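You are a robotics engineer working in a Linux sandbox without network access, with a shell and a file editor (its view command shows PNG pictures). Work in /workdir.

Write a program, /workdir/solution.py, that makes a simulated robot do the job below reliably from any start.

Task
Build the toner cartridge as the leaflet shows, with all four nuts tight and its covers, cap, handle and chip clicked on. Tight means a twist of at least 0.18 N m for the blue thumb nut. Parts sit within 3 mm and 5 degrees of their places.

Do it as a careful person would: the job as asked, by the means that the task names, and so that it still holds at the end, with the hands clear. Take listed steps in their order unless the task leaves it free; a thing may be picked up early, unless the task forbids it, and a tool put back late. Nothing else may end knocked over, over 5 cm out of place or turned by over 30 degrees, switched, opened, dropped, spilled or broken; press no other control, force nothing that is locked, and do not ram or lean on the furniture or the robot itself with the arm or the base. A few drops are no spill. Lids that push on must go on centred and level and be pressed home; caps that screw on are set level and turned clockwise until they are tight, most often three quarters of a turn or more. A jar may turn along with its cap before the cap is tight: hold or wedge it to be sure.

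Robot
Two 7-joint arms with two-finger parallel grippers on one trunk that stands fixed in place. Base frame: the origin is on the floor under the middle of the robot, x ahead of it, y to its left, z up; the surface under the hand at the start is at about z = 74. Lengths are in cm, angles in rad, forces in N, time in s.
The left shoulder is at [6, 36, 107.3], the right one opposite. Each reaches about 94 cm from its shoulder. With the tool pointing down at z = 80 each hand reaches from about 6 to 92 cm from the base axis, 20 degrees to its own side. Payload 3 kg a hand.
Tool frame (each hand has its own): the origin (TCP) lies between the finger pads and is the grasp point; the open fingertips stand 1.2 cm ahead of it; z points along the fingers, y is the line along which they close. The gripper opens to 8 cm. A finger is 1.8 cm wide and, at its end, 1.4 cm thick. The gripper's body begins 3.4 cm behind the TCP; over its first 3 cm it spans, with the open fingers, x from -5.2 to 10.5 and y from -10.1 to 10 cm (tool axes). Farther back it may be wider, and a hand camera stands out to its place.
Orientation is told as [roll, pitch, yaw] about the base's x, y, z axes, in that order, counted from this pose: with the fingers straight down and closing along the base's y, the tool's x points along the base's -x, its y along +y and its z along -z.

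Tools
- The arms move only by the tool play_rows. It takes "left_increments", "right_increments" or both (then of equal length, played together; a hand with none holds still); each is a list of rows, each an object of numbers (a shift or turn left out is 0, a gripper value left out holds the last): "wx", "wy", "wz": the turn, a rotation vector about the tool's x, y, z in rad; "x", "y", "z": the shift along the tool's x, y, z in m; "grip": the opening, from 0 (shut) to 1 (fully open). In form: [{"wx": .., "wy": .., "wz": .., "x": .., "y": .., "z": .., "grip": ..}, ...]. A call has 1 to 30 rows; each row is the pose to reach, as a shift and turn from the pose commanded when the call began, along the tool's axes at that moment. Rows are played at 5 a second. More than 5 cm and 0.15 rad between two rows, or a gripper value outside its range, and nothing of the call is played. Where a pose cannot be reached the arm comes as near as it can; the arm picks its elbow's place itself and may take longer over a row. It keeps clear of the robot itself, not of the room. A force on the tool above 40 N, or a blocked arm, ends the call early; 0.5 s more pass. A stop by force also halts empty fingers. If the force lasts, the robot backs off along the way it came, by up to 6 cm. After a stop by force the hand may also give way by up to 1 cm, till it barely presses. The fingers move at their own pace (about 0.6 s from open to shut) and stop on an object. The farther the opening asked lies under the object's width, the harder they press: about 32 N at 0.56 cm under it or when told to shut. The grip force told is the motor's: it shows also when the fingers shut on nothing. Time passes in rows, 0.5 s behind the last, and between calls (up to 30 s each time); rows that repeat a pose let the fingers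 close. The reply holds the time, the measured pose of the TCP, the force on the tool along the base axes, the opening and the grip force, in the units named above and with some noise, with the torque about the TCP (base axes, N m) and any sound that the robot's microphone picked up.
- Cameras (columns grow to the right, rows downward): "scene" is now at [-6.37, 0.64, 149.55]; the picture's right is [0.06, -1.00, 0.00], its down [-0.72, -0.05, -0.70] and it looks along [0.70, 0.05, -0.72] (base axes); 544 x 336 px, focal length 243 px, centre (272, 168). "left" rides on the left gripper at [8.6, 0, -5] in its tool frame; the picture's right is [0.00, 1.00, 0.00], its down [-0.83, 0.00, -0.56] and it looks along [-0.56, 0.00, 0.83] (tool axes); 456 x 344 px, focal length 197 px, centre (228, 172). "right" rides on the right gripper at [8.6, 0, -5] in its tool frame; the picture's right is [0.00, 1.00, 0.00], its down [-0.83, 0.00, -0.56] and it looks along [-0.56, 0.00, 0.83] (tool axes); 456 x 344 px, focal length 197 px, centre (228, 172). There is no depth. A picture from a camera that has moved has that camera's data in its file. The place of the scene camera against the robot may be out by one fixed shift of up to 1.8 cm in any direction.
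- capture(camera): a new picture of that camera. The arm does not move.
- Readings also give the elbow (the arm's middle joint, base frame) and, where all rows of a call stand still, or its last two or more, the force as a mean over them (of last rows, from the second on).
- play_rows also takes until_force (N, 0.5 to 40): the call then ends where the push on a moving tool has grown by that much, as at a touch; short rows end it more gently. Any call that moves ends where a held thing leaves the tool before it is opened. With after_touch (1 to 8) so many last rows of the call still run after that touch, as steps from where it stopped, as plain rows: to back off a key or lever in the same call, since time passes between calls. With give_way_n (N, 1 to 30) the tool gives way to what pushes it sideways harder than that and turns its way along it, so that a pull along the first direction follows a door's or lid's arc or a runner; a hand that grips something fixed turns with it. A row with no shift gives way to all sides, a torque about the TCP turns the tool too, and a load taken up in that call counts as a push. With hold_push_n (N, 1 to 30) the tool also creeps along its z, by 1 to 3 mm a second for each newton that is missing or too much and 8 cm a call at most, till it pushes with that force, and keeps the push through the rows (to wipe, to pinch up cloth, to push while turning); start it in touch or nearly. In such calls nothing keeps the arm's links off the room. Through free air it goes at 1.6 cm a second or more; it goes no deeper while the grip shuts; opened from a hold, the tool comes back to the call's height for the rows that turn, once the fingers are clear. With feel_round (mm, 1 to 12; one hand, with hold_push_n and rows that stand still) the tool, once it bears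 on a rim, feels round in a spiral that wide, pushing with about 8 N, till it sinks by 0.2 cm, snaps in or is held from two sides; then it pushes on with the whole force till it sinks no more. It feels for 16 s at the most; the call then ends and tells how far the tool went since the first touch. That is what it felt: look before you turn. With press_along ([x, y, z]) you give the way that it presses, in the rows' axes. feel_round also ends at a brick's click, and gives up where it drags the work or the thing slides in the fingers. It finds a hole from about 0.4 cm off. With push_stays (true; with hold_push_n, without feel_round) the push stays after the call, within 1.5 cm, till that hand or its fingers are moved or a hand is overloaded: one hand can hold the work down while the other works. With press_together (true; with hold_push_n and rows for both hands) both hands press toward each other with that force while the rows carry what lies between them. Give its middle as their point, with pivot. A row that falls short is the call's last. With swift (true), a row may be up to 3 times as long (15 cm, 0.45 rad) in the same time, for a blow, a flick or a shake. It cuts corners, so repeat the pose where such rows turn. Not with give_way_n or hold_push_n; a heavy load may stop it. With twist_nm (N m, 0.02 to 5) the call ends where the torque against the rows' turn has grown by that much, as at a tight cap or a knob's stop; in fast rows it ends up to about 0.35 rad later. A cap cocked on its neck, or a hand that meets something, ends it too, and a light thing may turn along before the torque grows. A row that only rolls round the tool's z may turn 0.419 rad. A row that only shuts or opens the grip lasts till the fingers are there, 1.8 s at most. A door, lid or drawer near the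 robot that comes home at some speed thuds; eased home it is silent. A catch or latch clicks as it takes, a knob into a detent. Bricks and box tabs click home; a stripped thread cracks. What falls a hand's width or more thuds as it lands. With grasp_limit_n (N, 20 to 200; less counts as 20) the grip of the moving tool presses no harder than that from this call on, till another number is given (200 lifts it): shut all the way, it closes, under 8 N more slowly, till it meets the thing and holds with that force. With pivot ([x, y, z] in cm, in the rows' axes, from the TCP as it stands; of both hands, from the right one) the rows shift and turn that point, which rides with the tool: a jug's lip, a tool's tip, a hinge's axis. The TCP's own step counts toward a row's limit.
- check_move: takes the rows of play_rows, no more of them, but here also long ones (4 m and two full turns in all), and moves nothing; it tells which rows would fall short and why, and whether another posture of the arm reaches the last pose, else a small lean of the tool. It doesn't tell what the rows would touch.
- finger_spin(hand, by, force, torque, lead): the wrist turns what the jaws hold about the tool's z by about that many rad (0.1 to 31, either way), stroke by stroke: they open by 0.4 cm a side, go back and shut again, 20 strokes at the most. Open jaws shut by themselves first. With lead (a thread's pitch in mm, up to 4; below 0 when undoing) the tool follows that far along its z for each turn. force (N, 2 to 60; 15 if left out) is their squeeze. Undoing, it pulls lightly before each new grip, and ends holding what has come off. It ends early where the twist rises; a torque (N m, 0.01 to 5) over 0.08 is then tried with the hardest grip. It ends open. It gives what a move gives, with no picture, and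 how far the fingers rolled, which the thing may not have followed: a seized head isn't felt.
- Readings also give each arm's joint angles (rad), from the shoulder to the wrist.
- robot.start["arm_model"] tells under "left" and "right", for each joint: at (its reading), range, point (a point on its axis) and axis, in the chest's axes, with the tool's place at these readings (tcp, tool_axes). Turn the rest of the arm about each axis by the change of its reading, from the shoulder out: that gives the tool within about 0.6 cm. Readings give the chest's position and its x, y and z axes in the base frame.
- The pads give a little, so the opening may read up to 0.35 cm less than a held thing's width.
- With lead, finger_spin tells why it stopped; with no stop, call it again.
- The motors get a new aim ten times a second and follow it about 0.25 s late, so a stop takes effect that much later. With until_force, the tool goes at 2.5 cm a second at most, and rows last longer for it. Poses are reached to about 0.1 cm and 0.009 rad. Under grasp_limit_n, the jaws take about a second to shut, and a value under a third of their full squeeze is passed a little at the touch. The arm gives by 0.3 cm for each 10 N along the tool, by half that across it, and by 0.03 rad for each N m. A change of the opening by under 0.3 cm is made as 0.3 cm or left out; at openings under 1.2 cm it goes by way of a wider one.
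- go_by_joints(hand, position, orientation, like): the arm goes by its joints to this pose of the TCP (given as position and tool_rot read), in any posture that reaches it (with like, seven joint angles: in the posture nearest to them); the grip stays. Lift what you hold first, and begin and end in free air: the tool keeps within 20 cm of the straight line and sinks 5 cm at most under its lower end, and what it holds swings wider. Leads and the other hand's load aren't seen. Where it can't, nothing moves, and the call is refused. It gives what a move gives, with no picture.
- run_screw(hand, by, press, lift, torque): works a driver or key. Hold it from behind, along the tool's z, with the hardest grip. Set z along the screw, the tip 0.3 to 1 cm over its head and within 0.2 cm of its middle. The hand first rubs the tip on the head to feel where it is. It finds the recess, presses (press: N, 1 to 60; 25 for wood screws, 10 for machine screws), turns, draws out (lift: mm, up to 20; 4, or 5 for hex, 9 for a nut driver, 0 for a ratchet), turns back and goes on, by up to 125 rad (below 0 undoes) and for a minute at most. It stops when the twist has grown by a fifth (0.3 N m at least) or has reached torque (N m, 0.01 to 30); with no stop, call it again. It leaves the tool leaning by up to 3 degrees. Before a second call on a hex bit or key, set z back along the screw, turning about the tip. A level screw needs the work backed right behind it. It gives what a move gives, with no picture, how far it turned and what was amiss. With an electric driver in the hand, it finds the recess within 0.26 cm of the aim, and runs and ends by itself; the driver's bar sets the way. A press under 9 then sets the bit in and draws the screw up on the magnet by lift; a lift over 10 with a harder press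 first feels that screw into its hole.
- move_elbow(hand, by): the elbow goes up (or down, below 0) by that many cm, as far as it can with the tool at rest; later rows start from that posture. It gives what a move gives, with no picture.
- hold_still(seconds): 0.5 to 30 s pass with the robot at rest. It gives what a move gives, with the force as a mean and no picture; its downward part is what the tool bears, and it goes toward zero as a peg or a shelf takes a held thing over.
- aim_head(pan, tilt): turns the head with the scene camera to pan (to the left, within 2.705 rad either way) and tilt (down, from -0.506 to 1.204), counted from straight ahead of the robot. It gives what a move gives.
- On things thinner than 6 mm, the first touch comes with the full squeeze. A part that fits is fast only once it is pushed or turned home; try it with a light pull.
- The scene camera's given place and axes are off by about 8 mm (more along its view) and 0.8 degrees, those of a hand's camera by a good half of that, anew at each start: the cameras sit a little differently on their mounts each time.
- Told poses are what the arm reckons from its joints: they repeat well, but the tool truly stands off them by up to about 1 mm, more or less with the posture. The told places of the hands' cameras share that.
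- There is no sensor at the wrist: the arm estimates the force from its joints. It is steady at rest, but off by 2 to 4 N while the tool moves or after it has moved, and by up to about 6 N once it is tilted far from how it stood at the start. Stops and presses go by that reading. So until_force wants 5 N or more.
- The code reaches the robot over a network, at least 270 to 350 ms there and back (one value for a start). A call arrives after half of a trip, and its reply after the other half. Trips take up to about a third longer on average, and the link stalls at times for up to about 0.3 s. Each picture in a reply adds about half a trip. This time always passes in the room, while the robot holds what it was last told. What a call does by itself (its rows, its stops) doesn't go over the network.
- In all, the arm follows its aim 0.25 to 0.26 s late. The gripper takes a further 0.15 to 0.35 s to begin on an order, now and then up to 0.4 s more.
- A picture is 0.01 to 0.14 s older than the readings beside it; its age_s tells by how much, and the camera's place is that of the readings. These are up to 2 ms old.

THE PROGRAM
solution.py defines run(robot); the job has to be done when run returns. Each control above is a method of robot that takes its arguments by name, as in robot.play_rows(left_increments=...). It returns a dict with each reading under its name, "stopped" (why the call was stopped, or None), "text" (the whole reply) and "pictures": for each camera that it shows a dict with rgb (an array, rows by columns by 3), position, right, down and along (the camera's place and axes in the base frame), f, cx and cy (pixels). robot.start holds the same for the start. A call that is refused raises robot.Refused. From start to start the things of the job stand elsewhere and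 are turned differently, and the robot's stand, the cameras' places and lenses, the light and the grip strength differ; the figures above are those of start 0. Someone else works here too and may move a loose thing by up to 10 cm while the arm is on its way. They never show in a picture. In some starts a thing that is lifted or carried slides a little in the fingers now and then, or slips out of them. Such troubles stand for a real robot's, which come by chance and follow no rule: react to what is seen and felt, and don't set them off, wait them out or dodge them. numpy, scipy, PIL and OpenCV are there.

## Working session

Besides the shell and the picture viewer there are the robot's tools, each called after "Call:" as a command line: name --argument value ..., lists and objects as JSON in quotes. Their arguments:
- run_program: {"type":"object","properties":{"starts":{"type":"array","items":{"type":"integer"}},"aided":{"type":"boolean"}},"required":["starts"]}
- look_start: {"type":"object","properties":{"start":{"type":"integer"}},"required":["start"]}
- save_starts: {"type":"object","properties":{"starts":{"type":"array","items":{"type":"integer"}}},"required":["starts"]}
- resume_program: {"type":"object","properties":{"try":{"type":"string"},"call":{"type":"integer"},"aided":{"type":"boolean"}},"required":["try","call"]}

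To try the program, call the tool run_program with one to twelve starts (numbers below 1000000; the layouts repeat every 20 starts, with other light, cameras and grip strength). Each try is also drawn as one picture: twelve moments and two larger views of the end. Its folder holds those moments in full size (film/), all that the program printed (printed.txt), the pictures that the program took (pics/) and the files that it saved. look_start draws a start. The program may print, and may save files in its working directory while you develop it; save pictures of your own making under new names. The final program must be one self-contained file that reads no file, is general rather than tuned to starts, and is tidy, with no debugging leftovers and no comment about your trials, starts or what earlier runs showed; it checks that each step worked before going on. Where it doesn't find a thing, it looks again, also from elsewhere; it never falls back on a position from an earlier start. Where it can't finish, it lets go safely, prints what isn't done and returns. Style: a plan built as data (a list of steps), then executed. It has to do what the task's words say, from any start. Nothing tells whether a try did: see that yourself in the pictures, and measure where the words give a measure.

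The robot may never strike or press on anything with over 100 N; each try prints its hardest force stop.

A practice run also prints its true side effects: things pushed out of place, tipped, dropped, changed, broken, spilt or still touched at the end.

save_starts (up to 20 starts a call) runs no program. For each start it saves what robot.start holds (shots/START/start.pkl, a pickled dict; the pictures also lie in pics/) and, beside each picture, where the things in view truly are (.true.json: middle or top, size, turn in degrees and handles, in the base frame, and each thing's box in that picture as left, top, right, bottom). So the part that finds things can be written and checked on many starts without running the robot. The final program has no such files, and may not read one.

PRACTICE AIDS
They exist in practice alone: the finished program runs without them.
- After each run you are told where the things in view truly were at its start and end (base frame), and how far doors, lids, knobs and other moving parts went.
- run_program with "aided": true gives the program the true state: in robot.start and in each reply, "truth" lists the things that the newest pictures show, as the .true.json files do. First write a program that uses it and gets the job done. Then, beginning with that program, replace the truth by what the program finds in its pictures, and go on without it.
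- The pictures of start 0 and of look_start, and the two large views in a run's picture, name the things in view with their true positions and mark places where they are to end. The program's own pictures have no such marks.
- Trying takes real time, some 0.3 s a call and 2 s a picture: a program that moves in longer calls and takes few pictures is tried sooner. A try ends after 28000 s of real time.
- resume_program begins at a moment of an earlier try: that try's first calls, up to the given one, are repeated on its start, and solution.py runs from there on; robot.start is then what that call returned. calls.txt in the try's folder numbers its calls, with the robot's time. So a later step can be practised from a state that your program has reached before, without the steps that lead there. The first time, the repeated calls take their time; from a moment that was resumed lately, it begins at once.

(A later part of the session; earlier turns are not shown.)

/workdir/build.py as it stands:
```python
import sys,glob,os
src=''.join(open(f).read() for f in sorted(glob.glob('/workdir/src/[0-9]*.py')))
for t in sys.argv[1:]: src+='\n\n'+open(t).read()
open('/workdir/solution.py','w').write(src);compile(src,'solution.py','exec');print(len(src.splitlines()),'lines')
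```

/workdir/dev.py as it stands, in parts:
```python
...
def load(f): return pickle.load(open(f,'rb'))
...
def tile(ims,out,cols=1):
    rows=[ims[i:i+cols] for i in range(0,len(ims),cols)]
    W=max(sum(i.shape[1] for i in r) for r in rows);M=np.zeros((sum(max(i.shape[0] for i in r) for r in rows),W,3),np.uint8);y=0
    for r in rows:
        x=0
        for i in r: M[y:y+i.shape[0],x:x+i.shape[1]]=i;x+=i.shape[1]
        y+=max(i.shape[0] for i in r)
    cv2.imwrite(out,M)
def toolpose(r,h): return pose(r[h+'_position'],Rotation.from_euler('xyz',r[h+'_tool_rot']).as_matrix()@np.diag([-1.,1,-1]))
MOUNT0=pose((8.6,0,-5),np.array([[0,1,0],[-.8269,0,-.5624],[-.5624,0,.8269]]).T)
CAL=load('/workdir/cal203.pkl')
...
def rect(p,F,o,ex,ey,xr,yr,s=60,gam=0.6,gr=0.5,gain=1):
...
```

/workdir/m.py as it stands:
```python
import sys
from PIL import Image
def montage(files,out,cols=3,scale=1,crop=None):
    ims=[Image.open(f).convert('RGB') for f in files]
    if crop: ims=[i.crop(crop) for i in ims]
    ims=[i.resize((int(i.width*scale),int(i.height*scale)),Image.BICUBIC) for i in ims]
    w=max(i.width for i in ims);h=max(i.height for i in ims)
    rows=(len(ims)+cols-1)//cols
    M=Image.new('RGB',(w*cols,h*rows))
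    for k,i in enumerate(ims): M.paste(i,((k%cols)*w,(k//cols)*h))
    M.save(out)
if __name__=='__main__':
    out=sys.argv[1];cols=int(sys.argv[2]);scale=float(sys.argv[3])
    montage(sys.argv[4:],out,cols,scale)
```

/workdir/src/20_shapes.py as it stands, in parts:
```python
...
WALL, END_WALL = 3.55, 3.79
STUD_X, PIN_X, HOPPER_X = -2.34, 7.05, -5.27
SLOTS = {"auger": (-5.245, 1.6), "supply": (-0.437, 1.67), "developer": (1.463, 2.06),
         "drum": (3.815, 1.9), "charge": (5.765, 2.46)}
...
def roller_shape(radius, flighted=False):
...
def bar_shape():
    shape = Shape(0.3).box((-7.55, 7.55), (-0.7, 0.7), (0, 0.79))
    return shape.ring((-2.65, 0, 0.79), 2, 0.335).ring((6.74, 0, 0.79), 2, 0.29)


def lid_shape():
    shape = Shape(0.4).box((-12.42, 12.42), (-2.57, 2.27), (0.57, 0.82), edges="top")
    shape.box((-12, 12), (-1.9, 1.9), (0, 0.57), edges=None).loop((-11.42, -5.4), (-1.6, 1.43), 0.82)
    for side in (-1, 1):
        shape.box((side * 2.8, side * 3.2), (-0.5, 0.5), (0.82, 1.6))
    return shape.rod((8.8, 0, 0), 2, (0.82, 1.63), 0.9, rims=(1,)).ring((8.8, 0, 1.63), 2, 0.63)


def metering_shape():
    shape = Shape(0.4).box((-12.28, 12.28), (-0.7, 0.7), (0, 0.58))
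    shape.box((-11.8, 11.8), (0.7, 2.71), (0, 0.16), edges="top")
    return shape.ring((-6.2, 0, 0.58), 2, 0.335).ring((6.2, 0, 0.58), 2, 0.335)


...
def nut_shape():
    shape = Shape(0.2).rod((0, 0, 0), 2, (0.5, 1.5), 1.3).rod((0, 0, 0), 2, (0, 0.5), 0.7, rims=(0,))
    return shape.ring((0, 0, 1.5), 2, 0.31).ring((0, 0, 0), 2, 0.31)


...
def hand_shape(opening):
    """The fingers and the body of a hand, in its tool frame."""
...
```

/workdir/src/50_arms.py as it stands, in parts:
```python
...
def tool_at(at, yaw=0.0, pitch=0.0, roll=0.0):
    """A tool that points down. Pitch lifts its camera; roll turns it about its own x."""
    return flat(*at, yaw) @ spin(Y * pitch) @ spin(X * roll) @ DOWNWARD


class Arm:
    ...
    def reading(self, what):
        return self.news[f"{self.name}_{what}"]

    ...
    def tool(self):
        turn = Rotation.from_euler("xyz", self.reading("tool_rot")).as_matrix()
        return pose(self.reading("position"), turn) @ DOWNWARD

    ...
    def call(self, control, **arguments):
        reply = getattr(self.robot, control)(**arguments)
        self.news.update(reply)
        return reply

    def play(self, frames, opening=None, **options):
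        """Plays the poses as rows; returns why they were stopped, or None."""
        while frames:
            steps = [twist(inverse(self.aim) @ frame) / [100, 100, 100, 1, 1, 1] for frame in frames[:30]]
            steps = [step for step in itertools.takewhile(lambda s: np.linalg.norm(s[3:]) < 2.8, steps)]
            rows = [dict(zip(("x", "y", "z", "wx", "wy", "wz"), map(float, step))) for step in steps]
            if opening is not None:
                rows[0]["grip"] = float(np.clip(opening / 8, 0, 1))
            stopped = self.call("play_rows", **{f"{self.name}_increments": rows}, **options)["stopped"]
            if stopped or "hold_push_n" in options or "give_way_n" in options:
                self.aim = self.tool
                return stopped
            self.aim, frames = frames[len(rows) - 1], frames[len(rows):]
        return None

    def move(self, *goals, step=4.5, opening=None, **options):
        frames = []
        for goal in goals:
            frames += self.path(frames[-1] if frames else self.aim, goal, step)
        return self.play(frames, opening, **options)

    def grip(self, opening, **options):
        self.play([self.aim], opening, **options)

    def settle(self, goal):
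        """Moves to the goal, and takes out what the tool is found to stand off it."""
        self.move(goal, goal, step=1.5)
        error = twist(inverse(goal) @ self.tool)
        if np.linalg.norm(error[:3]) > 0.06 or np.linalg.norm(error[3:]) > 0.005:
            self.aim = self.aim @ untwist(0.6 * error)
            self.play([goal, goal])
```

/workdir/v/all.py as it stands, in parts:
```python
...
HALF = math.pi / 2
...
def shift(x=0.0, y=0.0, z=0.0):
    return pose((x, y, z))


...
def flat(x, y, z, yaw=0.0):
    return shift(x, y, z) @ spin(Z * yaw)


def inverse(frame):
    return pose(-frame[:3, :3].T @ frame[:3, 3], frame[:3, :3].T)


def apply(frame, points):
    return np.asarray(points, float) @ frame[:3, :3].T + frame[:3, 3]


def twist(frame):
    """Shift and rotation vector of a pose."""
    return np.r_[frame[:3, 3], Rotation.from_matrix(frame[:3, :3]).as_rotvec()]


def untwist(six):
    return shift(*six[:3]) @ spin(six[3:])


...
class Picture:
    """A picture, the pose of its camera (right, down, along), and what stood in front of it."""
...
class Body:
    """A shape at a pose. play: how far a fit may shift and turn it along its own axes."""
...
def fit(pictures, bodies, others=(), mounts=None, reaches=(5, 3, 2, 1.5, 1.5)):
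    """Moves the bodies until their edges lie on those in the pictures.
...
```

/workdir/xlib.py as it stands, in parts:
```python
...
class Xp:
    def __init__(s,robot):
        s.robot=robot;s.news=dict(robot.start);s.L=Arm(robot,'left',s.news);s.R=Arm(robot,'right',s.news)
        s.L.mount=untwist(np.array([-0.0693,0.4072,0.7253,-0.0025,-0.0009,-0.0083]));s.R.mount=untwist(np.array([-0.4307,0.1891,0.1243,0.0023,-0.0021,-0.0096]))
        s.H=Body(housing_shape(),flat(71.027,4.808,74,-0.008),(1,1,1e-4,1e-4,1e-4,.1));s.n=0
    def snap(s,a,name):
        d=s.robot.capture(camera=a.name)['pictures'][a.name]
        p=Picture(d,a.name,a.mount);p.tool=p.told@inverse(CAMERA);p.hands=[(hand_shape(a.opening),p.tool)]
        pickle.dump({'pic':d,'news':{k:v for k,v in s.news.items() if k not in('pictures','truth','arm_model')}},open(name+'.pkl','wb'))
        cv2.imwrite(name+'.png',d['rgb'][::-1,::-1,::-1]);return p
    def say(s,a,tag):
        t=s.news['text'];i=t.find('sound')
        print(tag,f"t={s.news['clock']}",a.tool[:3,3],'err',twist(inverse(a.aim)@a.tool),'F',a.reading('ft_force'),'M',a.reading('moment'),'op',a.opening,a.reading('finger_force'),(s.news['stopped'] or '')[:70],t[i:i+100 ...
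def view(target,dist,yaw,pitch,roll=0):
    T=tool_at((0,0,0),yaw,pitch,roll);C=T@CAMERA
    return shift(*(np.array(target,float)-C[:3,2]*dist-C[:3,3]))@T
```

```bash
cd /workdir; cut -c1-200 runs/009_start203/printed.txt | grep -v hover | head -32; python3 m.py v/a.png 4 1 runs/009_start203/{h0,h1,h2,h3,h4,auger1,auger2,supply2,charge2,drum1,drum3,end}.png
```

```text
l t=19.1 [ 52.    -4.22 100.93] err [ 0.014  0.006 -0.102 -0.     0.001  0.004] F [0.6, 5.8, 3.7] M [0.19, -0.05, 0.08] op 7.99 0.0  
auger down t=35.3 [59.08 49.65 77.35] err [ 0.52  -0.5    0.    -0.002  0.002  0.002] F [0.3, -1.2, 1.4] M [0.17, 0.01, -0.08] op 4.61 0.0  
grip t=37.2 [59.03 49.77 77.34] err [ 0.57  -0.38   0.01  -0.003  0.     0.   ] F [0.5, 1.7, 1.1] M [0.13, 0.03, -0.16] op 1.97 43.6  
up t=39.6 [59.   49.66 87.3 ] err [ 0.6   -0.49   0.05  -0.002  0.004  0.   ] F [-0.7, -0.1, -1.2] M [0.05, 0.03, 0.04] op 1.97 44.7  
slip [-0.03  -0.003  0.013 -0.     0.017  0.   ] 0.3565289587527704 [0.01  0.091 0.095 0.    0.008 0.007] H [ 0.002  0.003 -0.     0.     0.    -0.   ] 0.8154081886262585
lower t=50.6 [65.35 10.64 78.82] err [0. 0. 0. 0. 0. 0.] F [0.4, 0.0, -0.2] M [0.17, 0.17, 0.02] op 1.97 43.7 stopped in row 5 (left hand): the force on the tool changed by as much 
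open t=52.8 [65.35 10.64 78.82] err [0. 0. 0. 0. 0. 0.] F [0.8, -0.3, 0.0] M [0.15, 0.19, -0.01] op 2.69 0.1  
supply down t=63.8 [59.55 44.97 77.43] err [ 0.05   0.03  -0.08  -0.003  0.     0.   ] F [0.9, 0.1, 1.4] M [0.03, 0.06, -0.03] op 4.08 0.0  
grip t=65.2 [59.55 44.89 77.41] err [ 0.05  -0.05  -0.06  -0.003 -0.     0.002] F [0.8, -2.5, 1.0] M [0.0, 0.04, -0.11] op 1.46 44.2  
up t=67.6 [59.6  44.96 87.41] err [ 0.     0.02  -0.06  -0.004  0.003  0.002] F [1.3, -0.2, -0.5] M [0.07, 0.11, -0.04] op 1.46 43.8  
slip [ 0.018 -0.043 -0.022  0.    -0.004  0.001] 0.8800261097969628 [0.012 0.01  0.053 0.    0.006 0.001] H [-0.038  0.002 -0.    -0.     0.     0.003] 0.8710683178817055
lower t=78.4 [70.84 10.14 80.71] err [0. 0. 0. 0. 0. 0.] F [1.1, 0.1, 1.1] M [0.12, 0.11, 0.0] op 1.46 44.7 stopped in row 4 (left hand): the force on the tool changed by as much 
open t=80.5 [70.84 10.14 80.71] err [ 0.     0.     0.    -0.     0.002  0.   ] F [1.0, 0.2, 0.6] M [0.05, 0.13, -0.01] op 2.16 0.1  
developer down t=91.7 [59.58 39.8  77.33] err [ 0.02   0.06   0.02   0.     0.002 -0.005] F [-0.2, -1.5, -0.3] M [0.12, -0.08, 0.06] op 4.46 0.2  
grip t=93.8 [59.58 39.78 77.3 ] err [ 0.02   0.04   0.05   0.     0.002 -0.003] F [-0.3, -2.5, -0.4] M [0.13, -0.03, 0.01] op 1.92 43.7  
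up t=96.2 [59.54 39.78 87.31] err [ 0.06   0.04   0.04   0.     0.005 -0.005] F [1.0, -0.8, -2.2] M [0.07, 0.06, -0.06] op 1.92 43.9  
slip [ 0.024  0.046 -0.048  0.    -0.003 -0.001] 0.815542139079276 [0.011 0.011 0.049 0.    0.006 0.001] H [ 0.049 -0.049 -0.    -0.    -0.    -0.001] 0.8719252402785846
lower t=106.7 [72.56 10.12 78.73] err [ 0.025  0.035 -0.016 -0.004 -0.002  0.003] F [0.9, 0.0, 0.9] M [0.07, 0.12, 0.08] op 1.92 43.9  
open t=108.5 [72.57 10.12 78.74] err [ 0.025  0.045 -0.026  0.005  0.006  0.003] F [0.8, 0.1, 1.5] M [0.01, 0.13, 0.05] op 2.62 0.1  
charge down t=119.4 [59.57 29.15 77.42] err [ 0.03   0.    -0.07  -0.004  0.    -0.004] F [1.2, -1.6, 0.2] M [0.23, 0.13, 0.05] op 3.82 0.0  
grip t=121.0 [59.57 29.14 77.42] err [ 0.03  -0.01  -0.07  -0.004  0.    -0.002] F [1.6, -2.2, 0.1] M [0.25, 0.14, 0.05] op 1.18 43.8  
up t=123.4 [59.6  29.16 87.3 ] err [ 0.     0.01   0.05  -0.004  0.004 -0.002] F [0.7, -0.2, -1.0] M [0.09, 0.06, -0.16] op 1.18 44.4  
slip [ 0.012 -0.007 -0.008 -0.    -0.001 -0.   ] 0.8990645878765147 [0.012 0.01  0.062 0.    0.007 0.001] H [ 0.004  0.007  0.     0.     0.    -0.001] 0.873651180078808
lower t=132.7 [76.87 10.12 78.81] err [ 0.057  0.024 -0.025 -0.001  0.002 -0.001] F [0.2, 0.1, 0.7] M [0.08, 0.02, 0.04] op 1.18 43.8  
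open t=134.6 [76.89 10.1  78.81] err [ 0.037  0.044 -0.025 -0.003  0.001 -0.001] F [0.5, -0.3, 3.2] M [0.03, -0.02, 0.02] op 1.87 0.0  
drum down t=144.2 [59.62 34.39 77.36] err [-0.02   0.01  -0.01   0.    -0.002  0.   ] F [0.1, 0.0, 0.6] M [-0.01, -0.02, 0.05] op 4.87 0.0  
grip t=145.7 [59.62 34.37 77.35] err [-0.02  -0.01   0.     0.    -0.002  0.   ] F [-0.5, -0.5, 0.6] M [0.02, -0.04, 0.06] op 2.3 43.7  
up t=148.1 [59.59 34.43 87.26] err [ 0.01   0.05   0.09  -0.002  0.001  0.   ] F [0.5, -0.1, -1.8] M [0.1, 0.1, -0.01] op 2.3 43.8  
slip [ 0.019 -0.013 -0.03   0.    -0.002 -0.002] 0.8616496106186667 [0.009 0.01  0.039 0.    0.005 0.001] H [ 0.218  0.041 -0.    -0.    -0.    -0.006] 0.8951934487411485
lower t=157.5 [75.19 10.09 78.76] err [ 0.039  0.041 -0.022 -0.     0.001  0.003] F [1.6, 1.0, -1.1] M [-0.02, 0.15, 0.08] op 2.3 43.7  
open t=159.2 [75.2  10.1  78.77] err [0. 0. 0. 0. 0. 0.] F [1.5, 0.7, -0.2] M [0.02, 0.1, 0.05] op 3.0 0.1 stopped in row 1 (left hand): the force on the tool passed its limit a 
```

View /workdir/v/a.png

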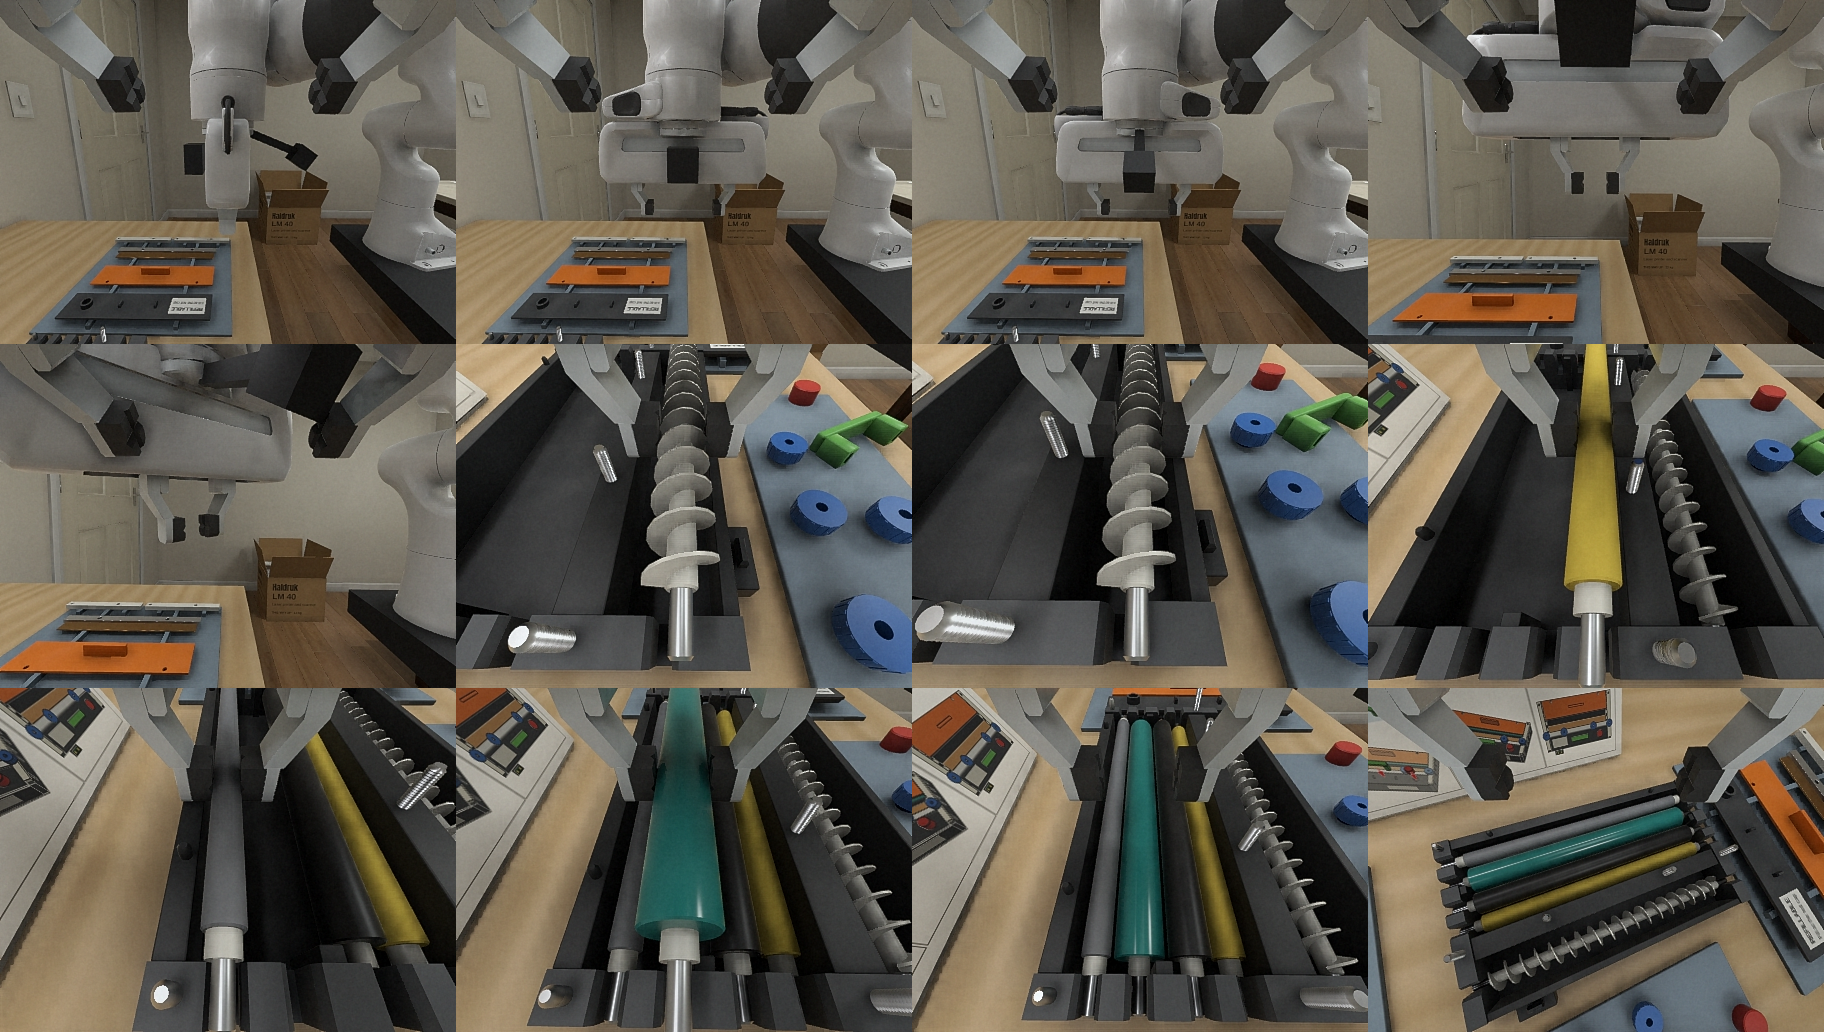

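```bash
cd /workdir; grep -n -i "stop" runs/009_start203/calls.txt | cut -c1-330; sed -n 1,6p runs/009_start203/calls.txt | cut -c1-300; cat >> dev.py <<'E'
def PX(f,h):
    d=load(f);p=Picture(d['pic'],h,untwist(CAL[h,6][:6]));p.tool=p.told@inverse(MOUNT0);p.news=d['news'];p.hands=[(hand_shape(p.news[h+'_opening']),p.tool)];return p
E
python3 - <<'E'
from dev import *
ims=[]
for f,o,ex,xr,zr,s in(('h0',(0,0,0),X,(-14,14),(-3,24),24),('h1',(0,0,0),Y,(-14,14),(-3,24),24),('h2',(8.6,0,0),Y,(-8,8),(-3,24),24),('h3',(.9,0,0),Y,(-11,11),(-2,8),60)):
    p=PX(f'runs/009_start203/{f}.pkl','left');T=toolpose(p.news,'right');print(apply(inverse(T),p.eye))
    ims.append(rect(p,T,o,ex,-Z,xr,zr,s,gr=1))
tile([np.hstack(ims[:3]),ims[3]],'v/a.png')
E
```

```text
1 1.1 s play_rows
2 5.2 s play_rows
3 5.5 s capture
4 8.9 s play_rows
5 9.2 s capture
6 14.1 s play_rows
[ -0.     24.703 -10.058]
[-24.653   0.055 -10.117]
[24.773 -0.079 -9.979]
[16.577 -0.039 -1.773]
```

View /workdir/v/a.png

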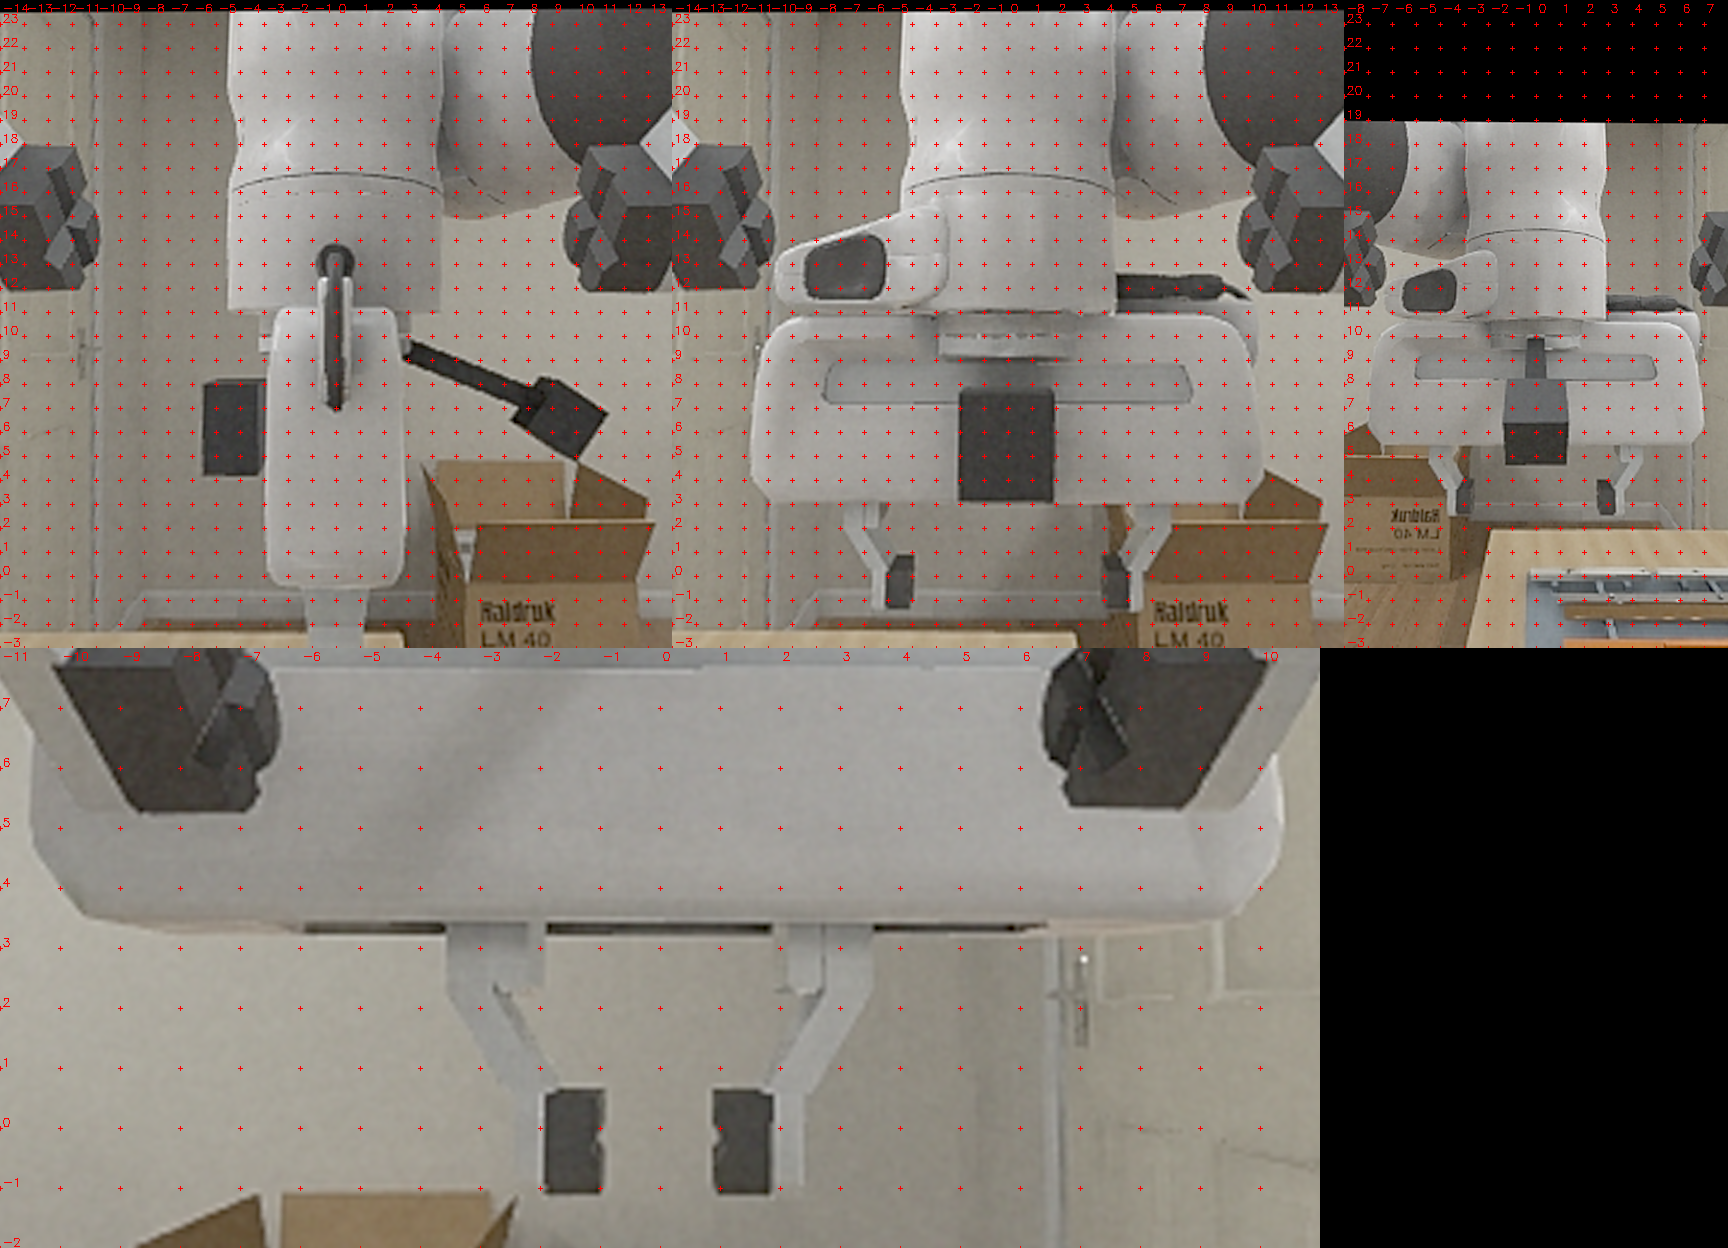

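```bash
cd /workdir
tail -3 runs/009_start203/calls.txt
python3 - <<'E'
import re
s=open('/workdir/src/50_arms.py').read()
s=s.replace("""            self.aim, frames = frames[len(rows) - 1], frames[len(rows):]
        return None""","""            self.aim, frames = frames[len(rows) - 1], frames[len(rows):]
        return None

    def trim(self, share=0.6):
        \"\"\"In free air: takes a share of what the tool stands off its aim as lasting.\"\"\"
        error = twist(inverse(self.aim) @ self.tool)
        self.aim = self.aim @ untwist(error * (share if np.linalg.norm(error[:3]) < 0.2 else 1))""")
s=s[:s.index("    def settle")]+'''    def settle(self, goal):
        """Moves to the goal, and takes out what the tool is found to stand off it."""
        self.move(goal, goal, step=1.5)
        error = twist(inverse(goal) @ self.tool)
        self.trim()
        if np.linalg.norm(error[:3]) > 0.1 or np.linalg.norm(error[3:]) > 0.008:
            self.play([goal, goal])
'''
open('/workdir/src/50_arms.py','w').write(s)
s=open('/workdir/xlib.py').read()
s=s.replace("s.robot=robot;s.news=dict(robot.start);","robot.start.setdefault('arm_model',{h:{'point':[[6,y,0]]} for h,y in(('left',36),('right',-36))});s.robot=robot;s.news=dict(robot.start);s.keys=set(s.news);")
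s=s.replace("t=s.news['text'];i=t.find('sound')","t=s.news['text'];i=t.lower().find('sound');new=set(s.news)-s.keys;s.keys|=new\n        if new: print('NEWKEYS',{k:s.news[k] for k in new})")
s=s.replace("def view(",'''    def pick(s,a,F,G,w,name):
        a.move(shift(z=7)@a.aim if a.aim[2,3]<84 else a.aim,shift(z=8)@F@G,opening=w);a.settle(shift(z=2.5)@F@G)
        a.move(F@G,F@G,step=1.2);a.grip(0);s.say(a,name+' grip');held=inverse(a.tool)@F
        a.move(shift(z=1.5)@a.aim,step=1);a.move(shift(z=8)@a.aim);return held
    def align(s,a,held,shape,seat,name,play=(.2,.1,.1,.03,.03,.02),others=()):
        a.settle(s.H.frame@seat@inverse(held))
        p=s.snap(a,name);b=Body(shape,p.tool@held,play);h0=s.H.frame
        fit([p],[b,s.H],[(o,h0@f) for o,f in others]);print('  slip',twist(inverse(p.tool@held)@b.frame),round(b.match,2),b.doubt,'H',twist(inverse(h0)@s.H.frame)[[0,1,5]],round(s.H.match,2),'off',twist(inverse(s.H.frame@seat)@b.frame))
        return inverse(p.tool)@b.frame
    def off(s,a,held,seat): return twist(inverse(s.H.frame@seat)@a.tool@held)
ROLL=[(roller_shape(r,k=='auger'),flat(SLOTS[k][0],0,SLOTS[k][1]+.3,-HALF)) for k,r in dict(auger=1.05,supply=.8,developer=1,drum=1.2,charge=.65).items()]
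def view(''')
open('/workdir/xlib.py','w').write(s)
E
cat > x2.py <<'E'
def run(robot):
    x=Xp(robot);L,R=x.L,x.R;print(robot.start.keys())
    x.H.frame=flat(71.3,4.84,74,-0.015);p=x.snap(L,'e');fit([p],[x.H],[(o,x.H.frame@f) for o,f in ROLL]);print(twist(x.H.frame),x.H.match)
    L.move(tool_at((45,45,100),0))
    held=x.pick(R,flat(58.986,-36.165,75.5,-.003),tool_at((3.2,0,1.37),0),3.5,'bar')
    seat=shift(.31,-13.3,END_WALL)
    R.move(x.H.frame@shift(z=7)@seat@inverse(held))
    for k,(dx,dy) in enumerate([(0,0),(0.08,0),(0,.15),(0,-.22),(.3,0),(0,0)]):
        held=x.align(R,held,bar_shape(),shift(z=2.4)@seat,f'bar{k}',others=ROLL)
        S=x.H.frame@shift(dx,dy)@seat
        R.move(shift(z=2.3)@S@inverse(held));print('  at',x.off(R,held,seat))
        R.move(shift(z=-.1)@S@inverse(held),step=.2,until_force=6);x.say(R,f'lower {dx} {dy}');print('  got',x.off(R,held,seat))
        if k<5: R.move(shift(z=3)@S@inverse(held),step=.5,until_force=8);x.say(R,'lift')
    x.snap(R,'barend');R.grip(2.4);x.say(R,'open');R.move(shift(z=7)@R.aim)
    held=x.pick(R,flat(74.98,-36.217,75.5,-.004),tool_at((-4.6,0,1.37),0),3.5,'bar2')
    S=x.H.frame@shift(0,0,WALL)
    R.move(shift(z=7)@S@inverse(held));R.settle(shift(z=1)@S@inverse(held));R.move(shift(z=-.1)@S@inverse(held),step=.2,until_force=6);x.say(R,'rest');R.grip(2.6);R.move(shift(z=7)@R.aim,tool_at((50,-35,92),0))
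    held=x.pick(L,S,tool_at((3.2,0,1.37),0),3.5,'bar2')
    seat=shift(.31,13.3,END_WALL)
    L.move(x.H.frame@shift(z=7)@seat@inverse(held))
    held=x.align(L,held,bar_shape(),shift(z=2.4)@seat,f'barL',others=ROLL);S=x.H.frame@seat
    L.move(shift(z=2.3)@S@inverse(held));L.move(shift(z=-.1)@S@inverse(held),step=.2,until_force=6);x.say(L,f'lower');print('  got',x.off(L,held,seat))
    L.grip(2.4);L.move(shift(z=7)@L.aim,view((71,5,77),22,0,.45),opening=3);x.snap(L,'end');L.move(tool_at((45,45,100),0))
E
python3 build.py xlib.py x2.py
```

```text
112 162.0 s play_rows
113 165.2 s play_rows
114 165.5 s capture
609 lines
```

Call:
resume_program --try "009_start203" --call 113

```text
start 203: the program ran to its end; ended at 277 s after 69 calls; force stops 3, the hardest at 49 N; side effects: none; picture: runs/010_start203/film.png
truly, at the start (base frame, cm): cartridge housing middle [70.2, 4.8, 76.9], turned -90.0 degrees; toner auger middle [64.9, 50.1, 76.6], turned 0.0 degrees; supply roller middle [64.9, 44.9, 76.6], turned 0.0 degrees; developer roller middle [64.9, 39.7, 76.6], turned 0.0 degrees; imaging drum middle [64.9, 34.3, 76.6], turned 0.0 degrees; charge roller middle [64.9, 29.1, 76.6], turned 0.0 degrees; metering bar middle [67.0, -30.6, 75.8], turned 0.0 degrees; bearing bar middle [59.0, -36.2, 75.9], turned -90.0 degrees; bearing bar middle [75.0, -36.2, 75.9], turned -90.0 degrees; hopper lid middle [67.0, -15.3, 76.3], turned 0.0 degrees; drum guard middle [67.0, -23.2, 76.5], turned 0.0 degrees; blue thumb nut middle [57.4, 17.7, 75.3], turned -90.0 degrees; blue thumb nut middle [57.4, 5.7, 75.3], turned -90.0 degrees; blue thumb nut middle [57.4, 11.7, 75.3], turned -90.0 degrees; blue thumb nut middle [53.0, 12.2, 75.3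], turned 139.0 degrees; filler cap middle [52.6, -3.8, 75.3], turned -146.0 degrees
truly, at the end (base frame, cm): cartridge housing middle [70.5, 4.8, 76.9], turned -91.0 degrees; toner auger middle [66.0, 4.9, 75.9], turned -91.0 degrees; supply roller middle [70.8, 4.9, 76.0], turned -91.0 degrees; developer roller middle [72.7, 4.9, 76.4], turned -91.0 degrees; imaging drum middle [75.1, 4.8, 76.2], turned -91.0 degrees; charge roller middle [77.0, 4.8, 76.8], turned -91.0 degrees; metering bar middle [67.0, -30.6, 75.8], turned 0.0 degrees; bearing bar middle [71.4, -8.5, 78.2], turned -91.0 degrees; bearing bar middle [71.8, 18.1, 78.2], turned -90.0 degrees; hopper lid middle [67.0, -15.3, 76.3], turned 0.0 degrees; drum guard middle [67.0, -23.2, 76.5], turned 0.0 degrees; blue thumb nut middle [57.4, 17.7, 75.3], turned -90.0 degrees; blue thumb nut middle [57.4, 5.7, 75.3], turned -90.0 degrees; blue thumb nut middle [57.4, 11.7, 75.3], turned -90.0 degrees; blue thumb nut middle [53.0, 12.2, 75.3], turned 139.0 degrees; filler cap middle [52.6, -3.8, 75.3], turned -146.0 degrees
by as muc 
  got [ 0.059 -0.263  2.014  0.001 -0.003  0.003]
lift t=211.6 [74.42 -8.79 82.14] err [ 0.055 -0.026 -0.006 -0.    -0.005  0.006] F [0.5, 0.5, 0.0] M [-0.1, 0.01, 0.01] op 1.3 43.9  
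  slip [-0.026 -0.007  0.052 -0.001  0.01   0.001] 0.91 [0.024 0.008 0.022 0.011 0.003 0.001] H [ 0.027 -0.     0.002] 0.9 off [-0.167  0.012  0.026  0.001  0.007 -0.007]
  at [0.321 0.045 2.339 0.001 0.006 0.003]
NEWKEYS {'stopped in row 7 (right hand)': "the force on the tool changed by as much as was asked; the commanded pose now lies on the row's line, as far along as the tool got"}
lower 0.3 0 t=216.5 [74.84 -8.5  80.77] err [0. 0. 0. 0. 0. 0.] F [0.9, -0.8, 0.2] M [0.1, 0.21, 0.16] op 1.3 43.7 stopped in row 7 (right hand): the force on the tool changed by as muc 
  got [0.291 0.034 1.669 0.001 0.006 0.003]
lift t=217.9 [74.79 -8.57 82.16] err [ 0.048 -0.027 -0.045 -0.002 -0.003 -0.003] F [0.5, 0.4, 0.4] M [0.11, -0.06, -0.15] op 1.3 43.6  
  slip [-0.052 -0.01   0.051 -0.006  0.009  0.002] 0.57 [0.066 0.008 0.071 0.011 0.008 0.002] H [ 0.02  -0.    -0.002] 0.92 off [-0.081 -0.081  0.124 -0.004  0.006  0.006]
  at [-0.044 -0.055  2.39  -0.003 -0.005 -0.002]
NEWKEYS {'stopped in row 12 (right hand)': "the force on the tool changed by as much as was asked; the commanded pose now lies on the row's line, as far along as the tool got"}
lower 0 0 t=224.1 [74.57 -8.57 79.32] err [0. 0. 0. 0. 0. 0.] F [0.5, -0.9, 0.5] M [0.13, 0.01, 0.24] op 1.3 44.1 stopped in row 12 (right hand): the force on the tool changed by as mu 
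  got [ 0.015 -0.014  0.188 -0.003 -0.012 -0.002]
open t=226.0 [74.56 -8.57 79.3 ] err [ 0.011 -0.001  0.019  0.002  0.007  0.   ] F [0.4, -0.3, 0.5] M [0.02, 0.03, 0.09] op 2.4 0.1  
bar2 grip t=234.8 [ 70.29 -36.17  76.88] err [ 0.09   0.028 -0.01  -0.002  0.007  0.003] F [1.3, -0.4, 0.3] M [0.01, 0.28, -0.01] op 1.3 44.8  
rest t=244.0 [66.65  4.97 78.95] err [-0.034  0.036 -0.12  -0.001 -0.002  0.   ] F [0.1, 0.3, 1.3] M [-0.01, -0.17, 0.23] op 1.3 43.5  
bar2 grip t=259.3 [74.54  4.77 78.99] err [-0.037 -0.02  -0.07   0.002  0.002  0.003] F [0.8, -0.2, 0.7] M [0.09, 0.11, -0.04] op 1.3 43.9  
  slip [ 0.037 -0.012 -0.019  0.001 -0.    -0.005] 0.91 [0.02  0.019 0.027 0.026 0.004 0.002] H [-0.011 -0.    -0.002] 0.86 off [ 0.02   0.087  0.115  0.    -0.003 -0.003]
lower t=269.7 [75.02 18.08 79.2 ] err [ 0.002 -0.008 -0.052 -0.001 -0.002  0.002] F [0.5, -1.1, 0.5] M [0.17, 0.07, 0.04] op 1.27 43.7  
  got [ 0.002  0.001 -0.056  0.001 -0.002 -0.002]
```

```bash
cd /workdir; grep -v NEWKEYS runs/010_start203/printed.txt | cut -c1-170 | head -26;python3 m.py v/a.png 4 1 runs/010_start203/{bar0,bar5,barend,end}.png
```

```text
dict_keys(['stopped', 'text', 'clock', 'left_position', 'left_tool_rot', 'left_ft_force', 'left_moment', 'left_opening', 'left_finger_force', 'left_joint angles', 'left_e
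[71.261  4.838 74.     0.    -0.    -0.016] 0.9459966386350913
bar grip t=176.9 [ 62.12 -36.25  76.88] err [ 0.066 -0.076 -0.01   0.     0.    -0.001] F [-0.3, 1.4, 1.1] M [-0.13, 0.03, 0.09] op 1.3 44.4  
  slip [-0.011 -0.089 -0.    -0.031 -0.006 -0.001] 0.89 [0.023 0.008 0.027 0.012 0.003 0.001] H [ 0.01  -0.     0.001] 0.92 off [-0.104 -0.135  0.076 -0.028 -0.006 -0.003
  at [ 0.07  -0.114  2.296 -0.005 -0.004 -0.002]
lower 0 0 t=188.0 [74.56 -8.52 79.17] err [-0.021  0.019 -0.12   0.005 -0.001  0.002] F [0.9, 0.8, 2.5] M [-0.07, 0.07, 0.18] op 1.3 43.9  
  got [ 0.024  0.015  0.016 -0.005 -0.001 -0.002]
lift t=190.3 [74.52 -8.59 82.21] err [ 0.018 -0.053 -0.062  0.005 -0.004  0.002] F [1.2, 0.0, 0.2] M [0.09, 0.21, -0.15] op 1.3 44.0  
  slip [ 0.003 -0.012 -0.002 -0.01   0.     0.002] 0.93 [0.023 0.008 0.025 0.011 0.003 0.001] H [ 0.019 -0.    -0.002] 0.89 off [-0.007 -0.076  0.02  -0.015 -0.004  0.001
  at [ 0.08   0.005  2.327 -0.003  0.003  0.004]
lower 0.08 0 t=196.2 [74.57 -8.55 79.17] err [ 0.036  0.005 -0.118  0.003 -0.001 -0.002] F [0.2, -0.6, 2.1] M [0.03, 0.14, 0.13] op 1.3 43.7  
  got [ 0.046 -0.009  0.014 -0.003 -0.001  0.002]
lift t=198.4 [74.59 -8.56 82.2 ] err [ 0.016 -0.007 -0.048  0.003  0.003 -0.004] F [0.2, -0.4, 0.9] M [0.17, 0.0, -0.14] op 1.3 44.1  
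  slip [ 0.009 -0.006  0.003 -0.004  0.001  0.001] 0.93 [0.027 0.008 0.025 0.011 0.003 0.001] H [0.024 0.    0.002] 0.93 off [-0.078 -0.038  0.06  -0.005  0.003  0.001]
  at [0.009 0.133 2.29  0.005 0.004 0.003]
lower 0 0.15 t=203.3 [74.58 -8.37 80.96] err [0. 0. 0. 0. 0. 0.] F [0.1, 0.9, 0.4] M [-0.07, 0.01, 0.28] op 1.3 43.6 stopped in row 6 (right hand): the force on the tool 
  got [0.006 0.173 1.826 0.005 0.006 0.003]
lift t=204.8 [74.51 -8.43 82.18] err [ 0.055 -0.034 -0.029  0.004 -0.003  0.006] F [0.8, 0.0, 0.3] M [0.15, 0.23, 0.04] op 1.3 44.0  
  slip [-0.023 -0.015  0.169 -0.007  0.049  0.003] 0.93 [0.027 0.007 0.023 0.011 0.003 0.001] H [-0.058 -0.     0.001] 0.86 off [-0.07  -0.021  0.197 -0.011  0.046 -0.005
  at [ 0.049 -0.303  2.294  0.001 -0.003  0.003]
lower 0 -0.22 t=210.4 [74.53 -8.8  81.16] err [0. 0. 0. 0. 0. 0.] F [0.8, 0.4, -0.2] M [0.06, 0.03, 0.07] op 1.3 44.6 stopped in row 5 (right hand): the force on the tool
  got [ 0.059 -0.263  2.014  0.001 -0.003  0.003]
lift t=211.6 [74.42 -8.79 82.14] err [ 0.055 -0.026 -0.006 -0.    -0.005  0.006] F [0.5, 0.5, 0.0] M [-0.1, 0.01, 0.01] op 1.3 43.9  
  slip [-0.026 -0.007  0.052 -0.001  0.01   0.001] 0.91 [0.024 0.008 0.022 0.011 0.003 0.001] H [ 0.027 -0.     0.002] 0.9 off [-0.167  0.012  0.026  0.001  0.007 -0.007]
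  at [0.321 0.045 2.339 0.001 0.006 0.003]
lower 0.3 0 t=216.5 [74.84 -8.5  80.77] err [0. 0. 0. 0. 0. 0.] F [0.9, -0.8, 0.2] M [0.1, 0.21, 0.16] op 1.3 43.7 stopped in row 7 (right hand): the force on the tool ch
```

View /workdir/v/a.png

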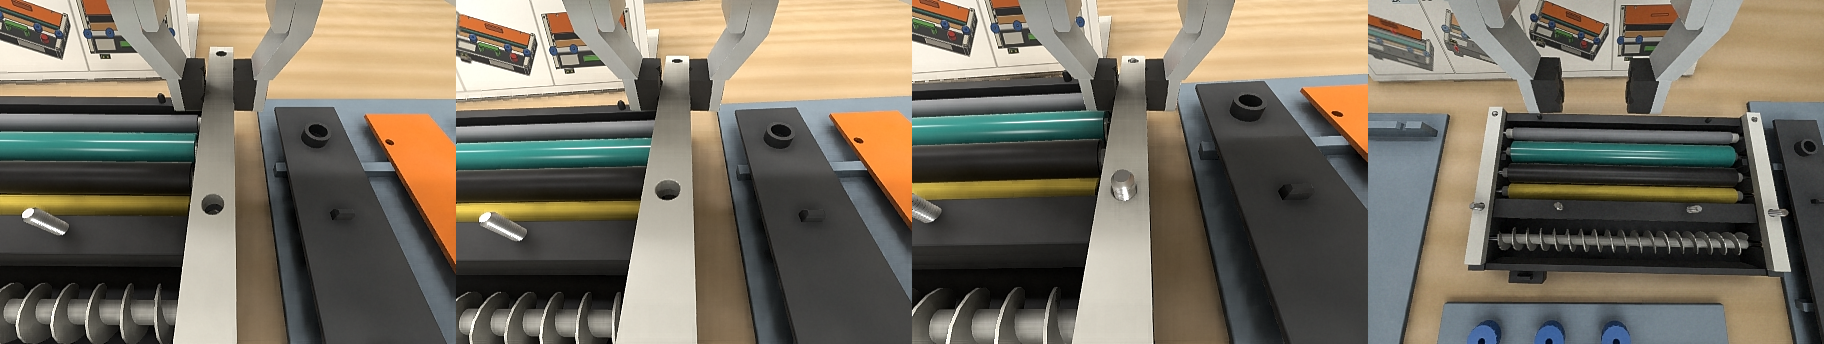

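```bash
cd /workdir; tail -1 runs/010_start203/calls.txt; sed -i "s/if new: print('NEWKEYS',{k:s.news\[k\] for k in new})/new={k for k in new if 'stopped' not in k}\n        if new: print('NEWKEYS',{k:s.news[k] for k in new})/; s/^ROLL=/BARS=[(bar_shape(),shift(.31,k*13.3,END_WALL)) for k in(-1,1)]\nROLL=/" xlib.py
cat > x3.py <<'E'
def run(robot):
    x=Xp(robot);L,R=x.L,x.R
    x.H.frame=flat(71.3,4.84,74,-0.014);O=ROLL+BARS
    held=x.pick(R,flat(67.04,-15.21,75.5,-.003),tool_at((0,0,.92+1.22),HALF),7.8,'lid')
    seat=flat(HOPPER_X,0,WALL-.57,-HALF)
    R.move(x.H.frame@shift(z=7)@seat@inverse(held))
    held=x.align(R,held,lid_shape(),shift(z=1.5)@seat,'lid0',others=O);S=x.H.frame@seat
    R.settle(shift(z=1)@S@inverse(held));print('  at',x.off(R,held,seat))
    R.move(shift(z=-.1)@S@inverse(held),step=.15,until_force=6);x.say(R,'lower');print('  got',x.off(R,held,seat));x.snap(R,'lid1')
    for k in range(4):
        R.move(shift(z=-.25)@R.aim,shift(z=-.25)@R.aim,step=.1,until_force=30);x.say(R,'press');print('  got',x.off(R,held,seat),R.reading('mean force') if 'right_mean force' in x.news else '')
        if x.news['stopped']: break
    print(x.news['text'])
    R.move(shift(z=.3)@R.aim);R.grip(7.4);R.move(shift(z=7)@R.aim);x.snap(R,'lid2');O=O+[(lid_shape(),seat)]
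    held=x.pick(R,flat(66.993,-31.597,75.5,-.003),tool_at((0,0,.24+1.22),0),2.6,'meter')
    seat=flat(STUD_X,0,WALL,-HALF)
    R.move(x.H.frame@shift(z=7)@seat@inverse(held))
    held=x.align(R,held,metering_shape(),shift(z=2.4)@seat,'met0',others=O);S=x.H.frame@seat
    R.settle(shift(z=2.1)@S@inverse(held));print('  at',x.off(R,held,seat))
    R.move(shift(z=.05)@S@inverse(held),step=.2,until_force=6);x.say(R,'lower');print('  got',x.off(R,held,seat));x.snap(R,'met1')
    R.grip(2);R.move(shift(z=7)@R.aim);O=O+[(metering_shape(),seat)]
    held=x.pick(R,flat(57.42,5.7,74.6,0),tool_at((0,0,.7+1.22),0),4,'nut')
    seat=shift(STUD_X,-6.2,WALL+.58)
    R.move(x.H.frame@shift(z=7)@seat@inverse(held))
    held=x.align(R,held,nut_shape(),shift(z=2)@seat,'nut0',others=O,play=(.2,.1,.1,.03,.03,1e-4));S=x.H.frame@seat
    R.settle(shift(z=1.6)@S@inverse(held));print('  at',x.off(R,held,seat))
    R.move(shift(z=0)@S@inverse(held),step=.15,until_force=6);x.say(R,'lower');print('  got',x.off(R,held,seat));x.snap(R,'nut1')
    for k in range(4):
        r=R.call('finger_spin',hand='right',by=6.3 if k==0 else 20,force=15,torque=.25,lead=1.0);print(r['text'][:400]);R.aim=R.tool;x.say(R,'spin');print('  got',x.off(R,held,seat));x.snap(R,f'nut{k+2}')
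        if r['stopped']: break
    R.move(R.aim)
E
python3 build.py xlib.py x3.py
```

```text
182 277.3 s play_rows
619 lines
```

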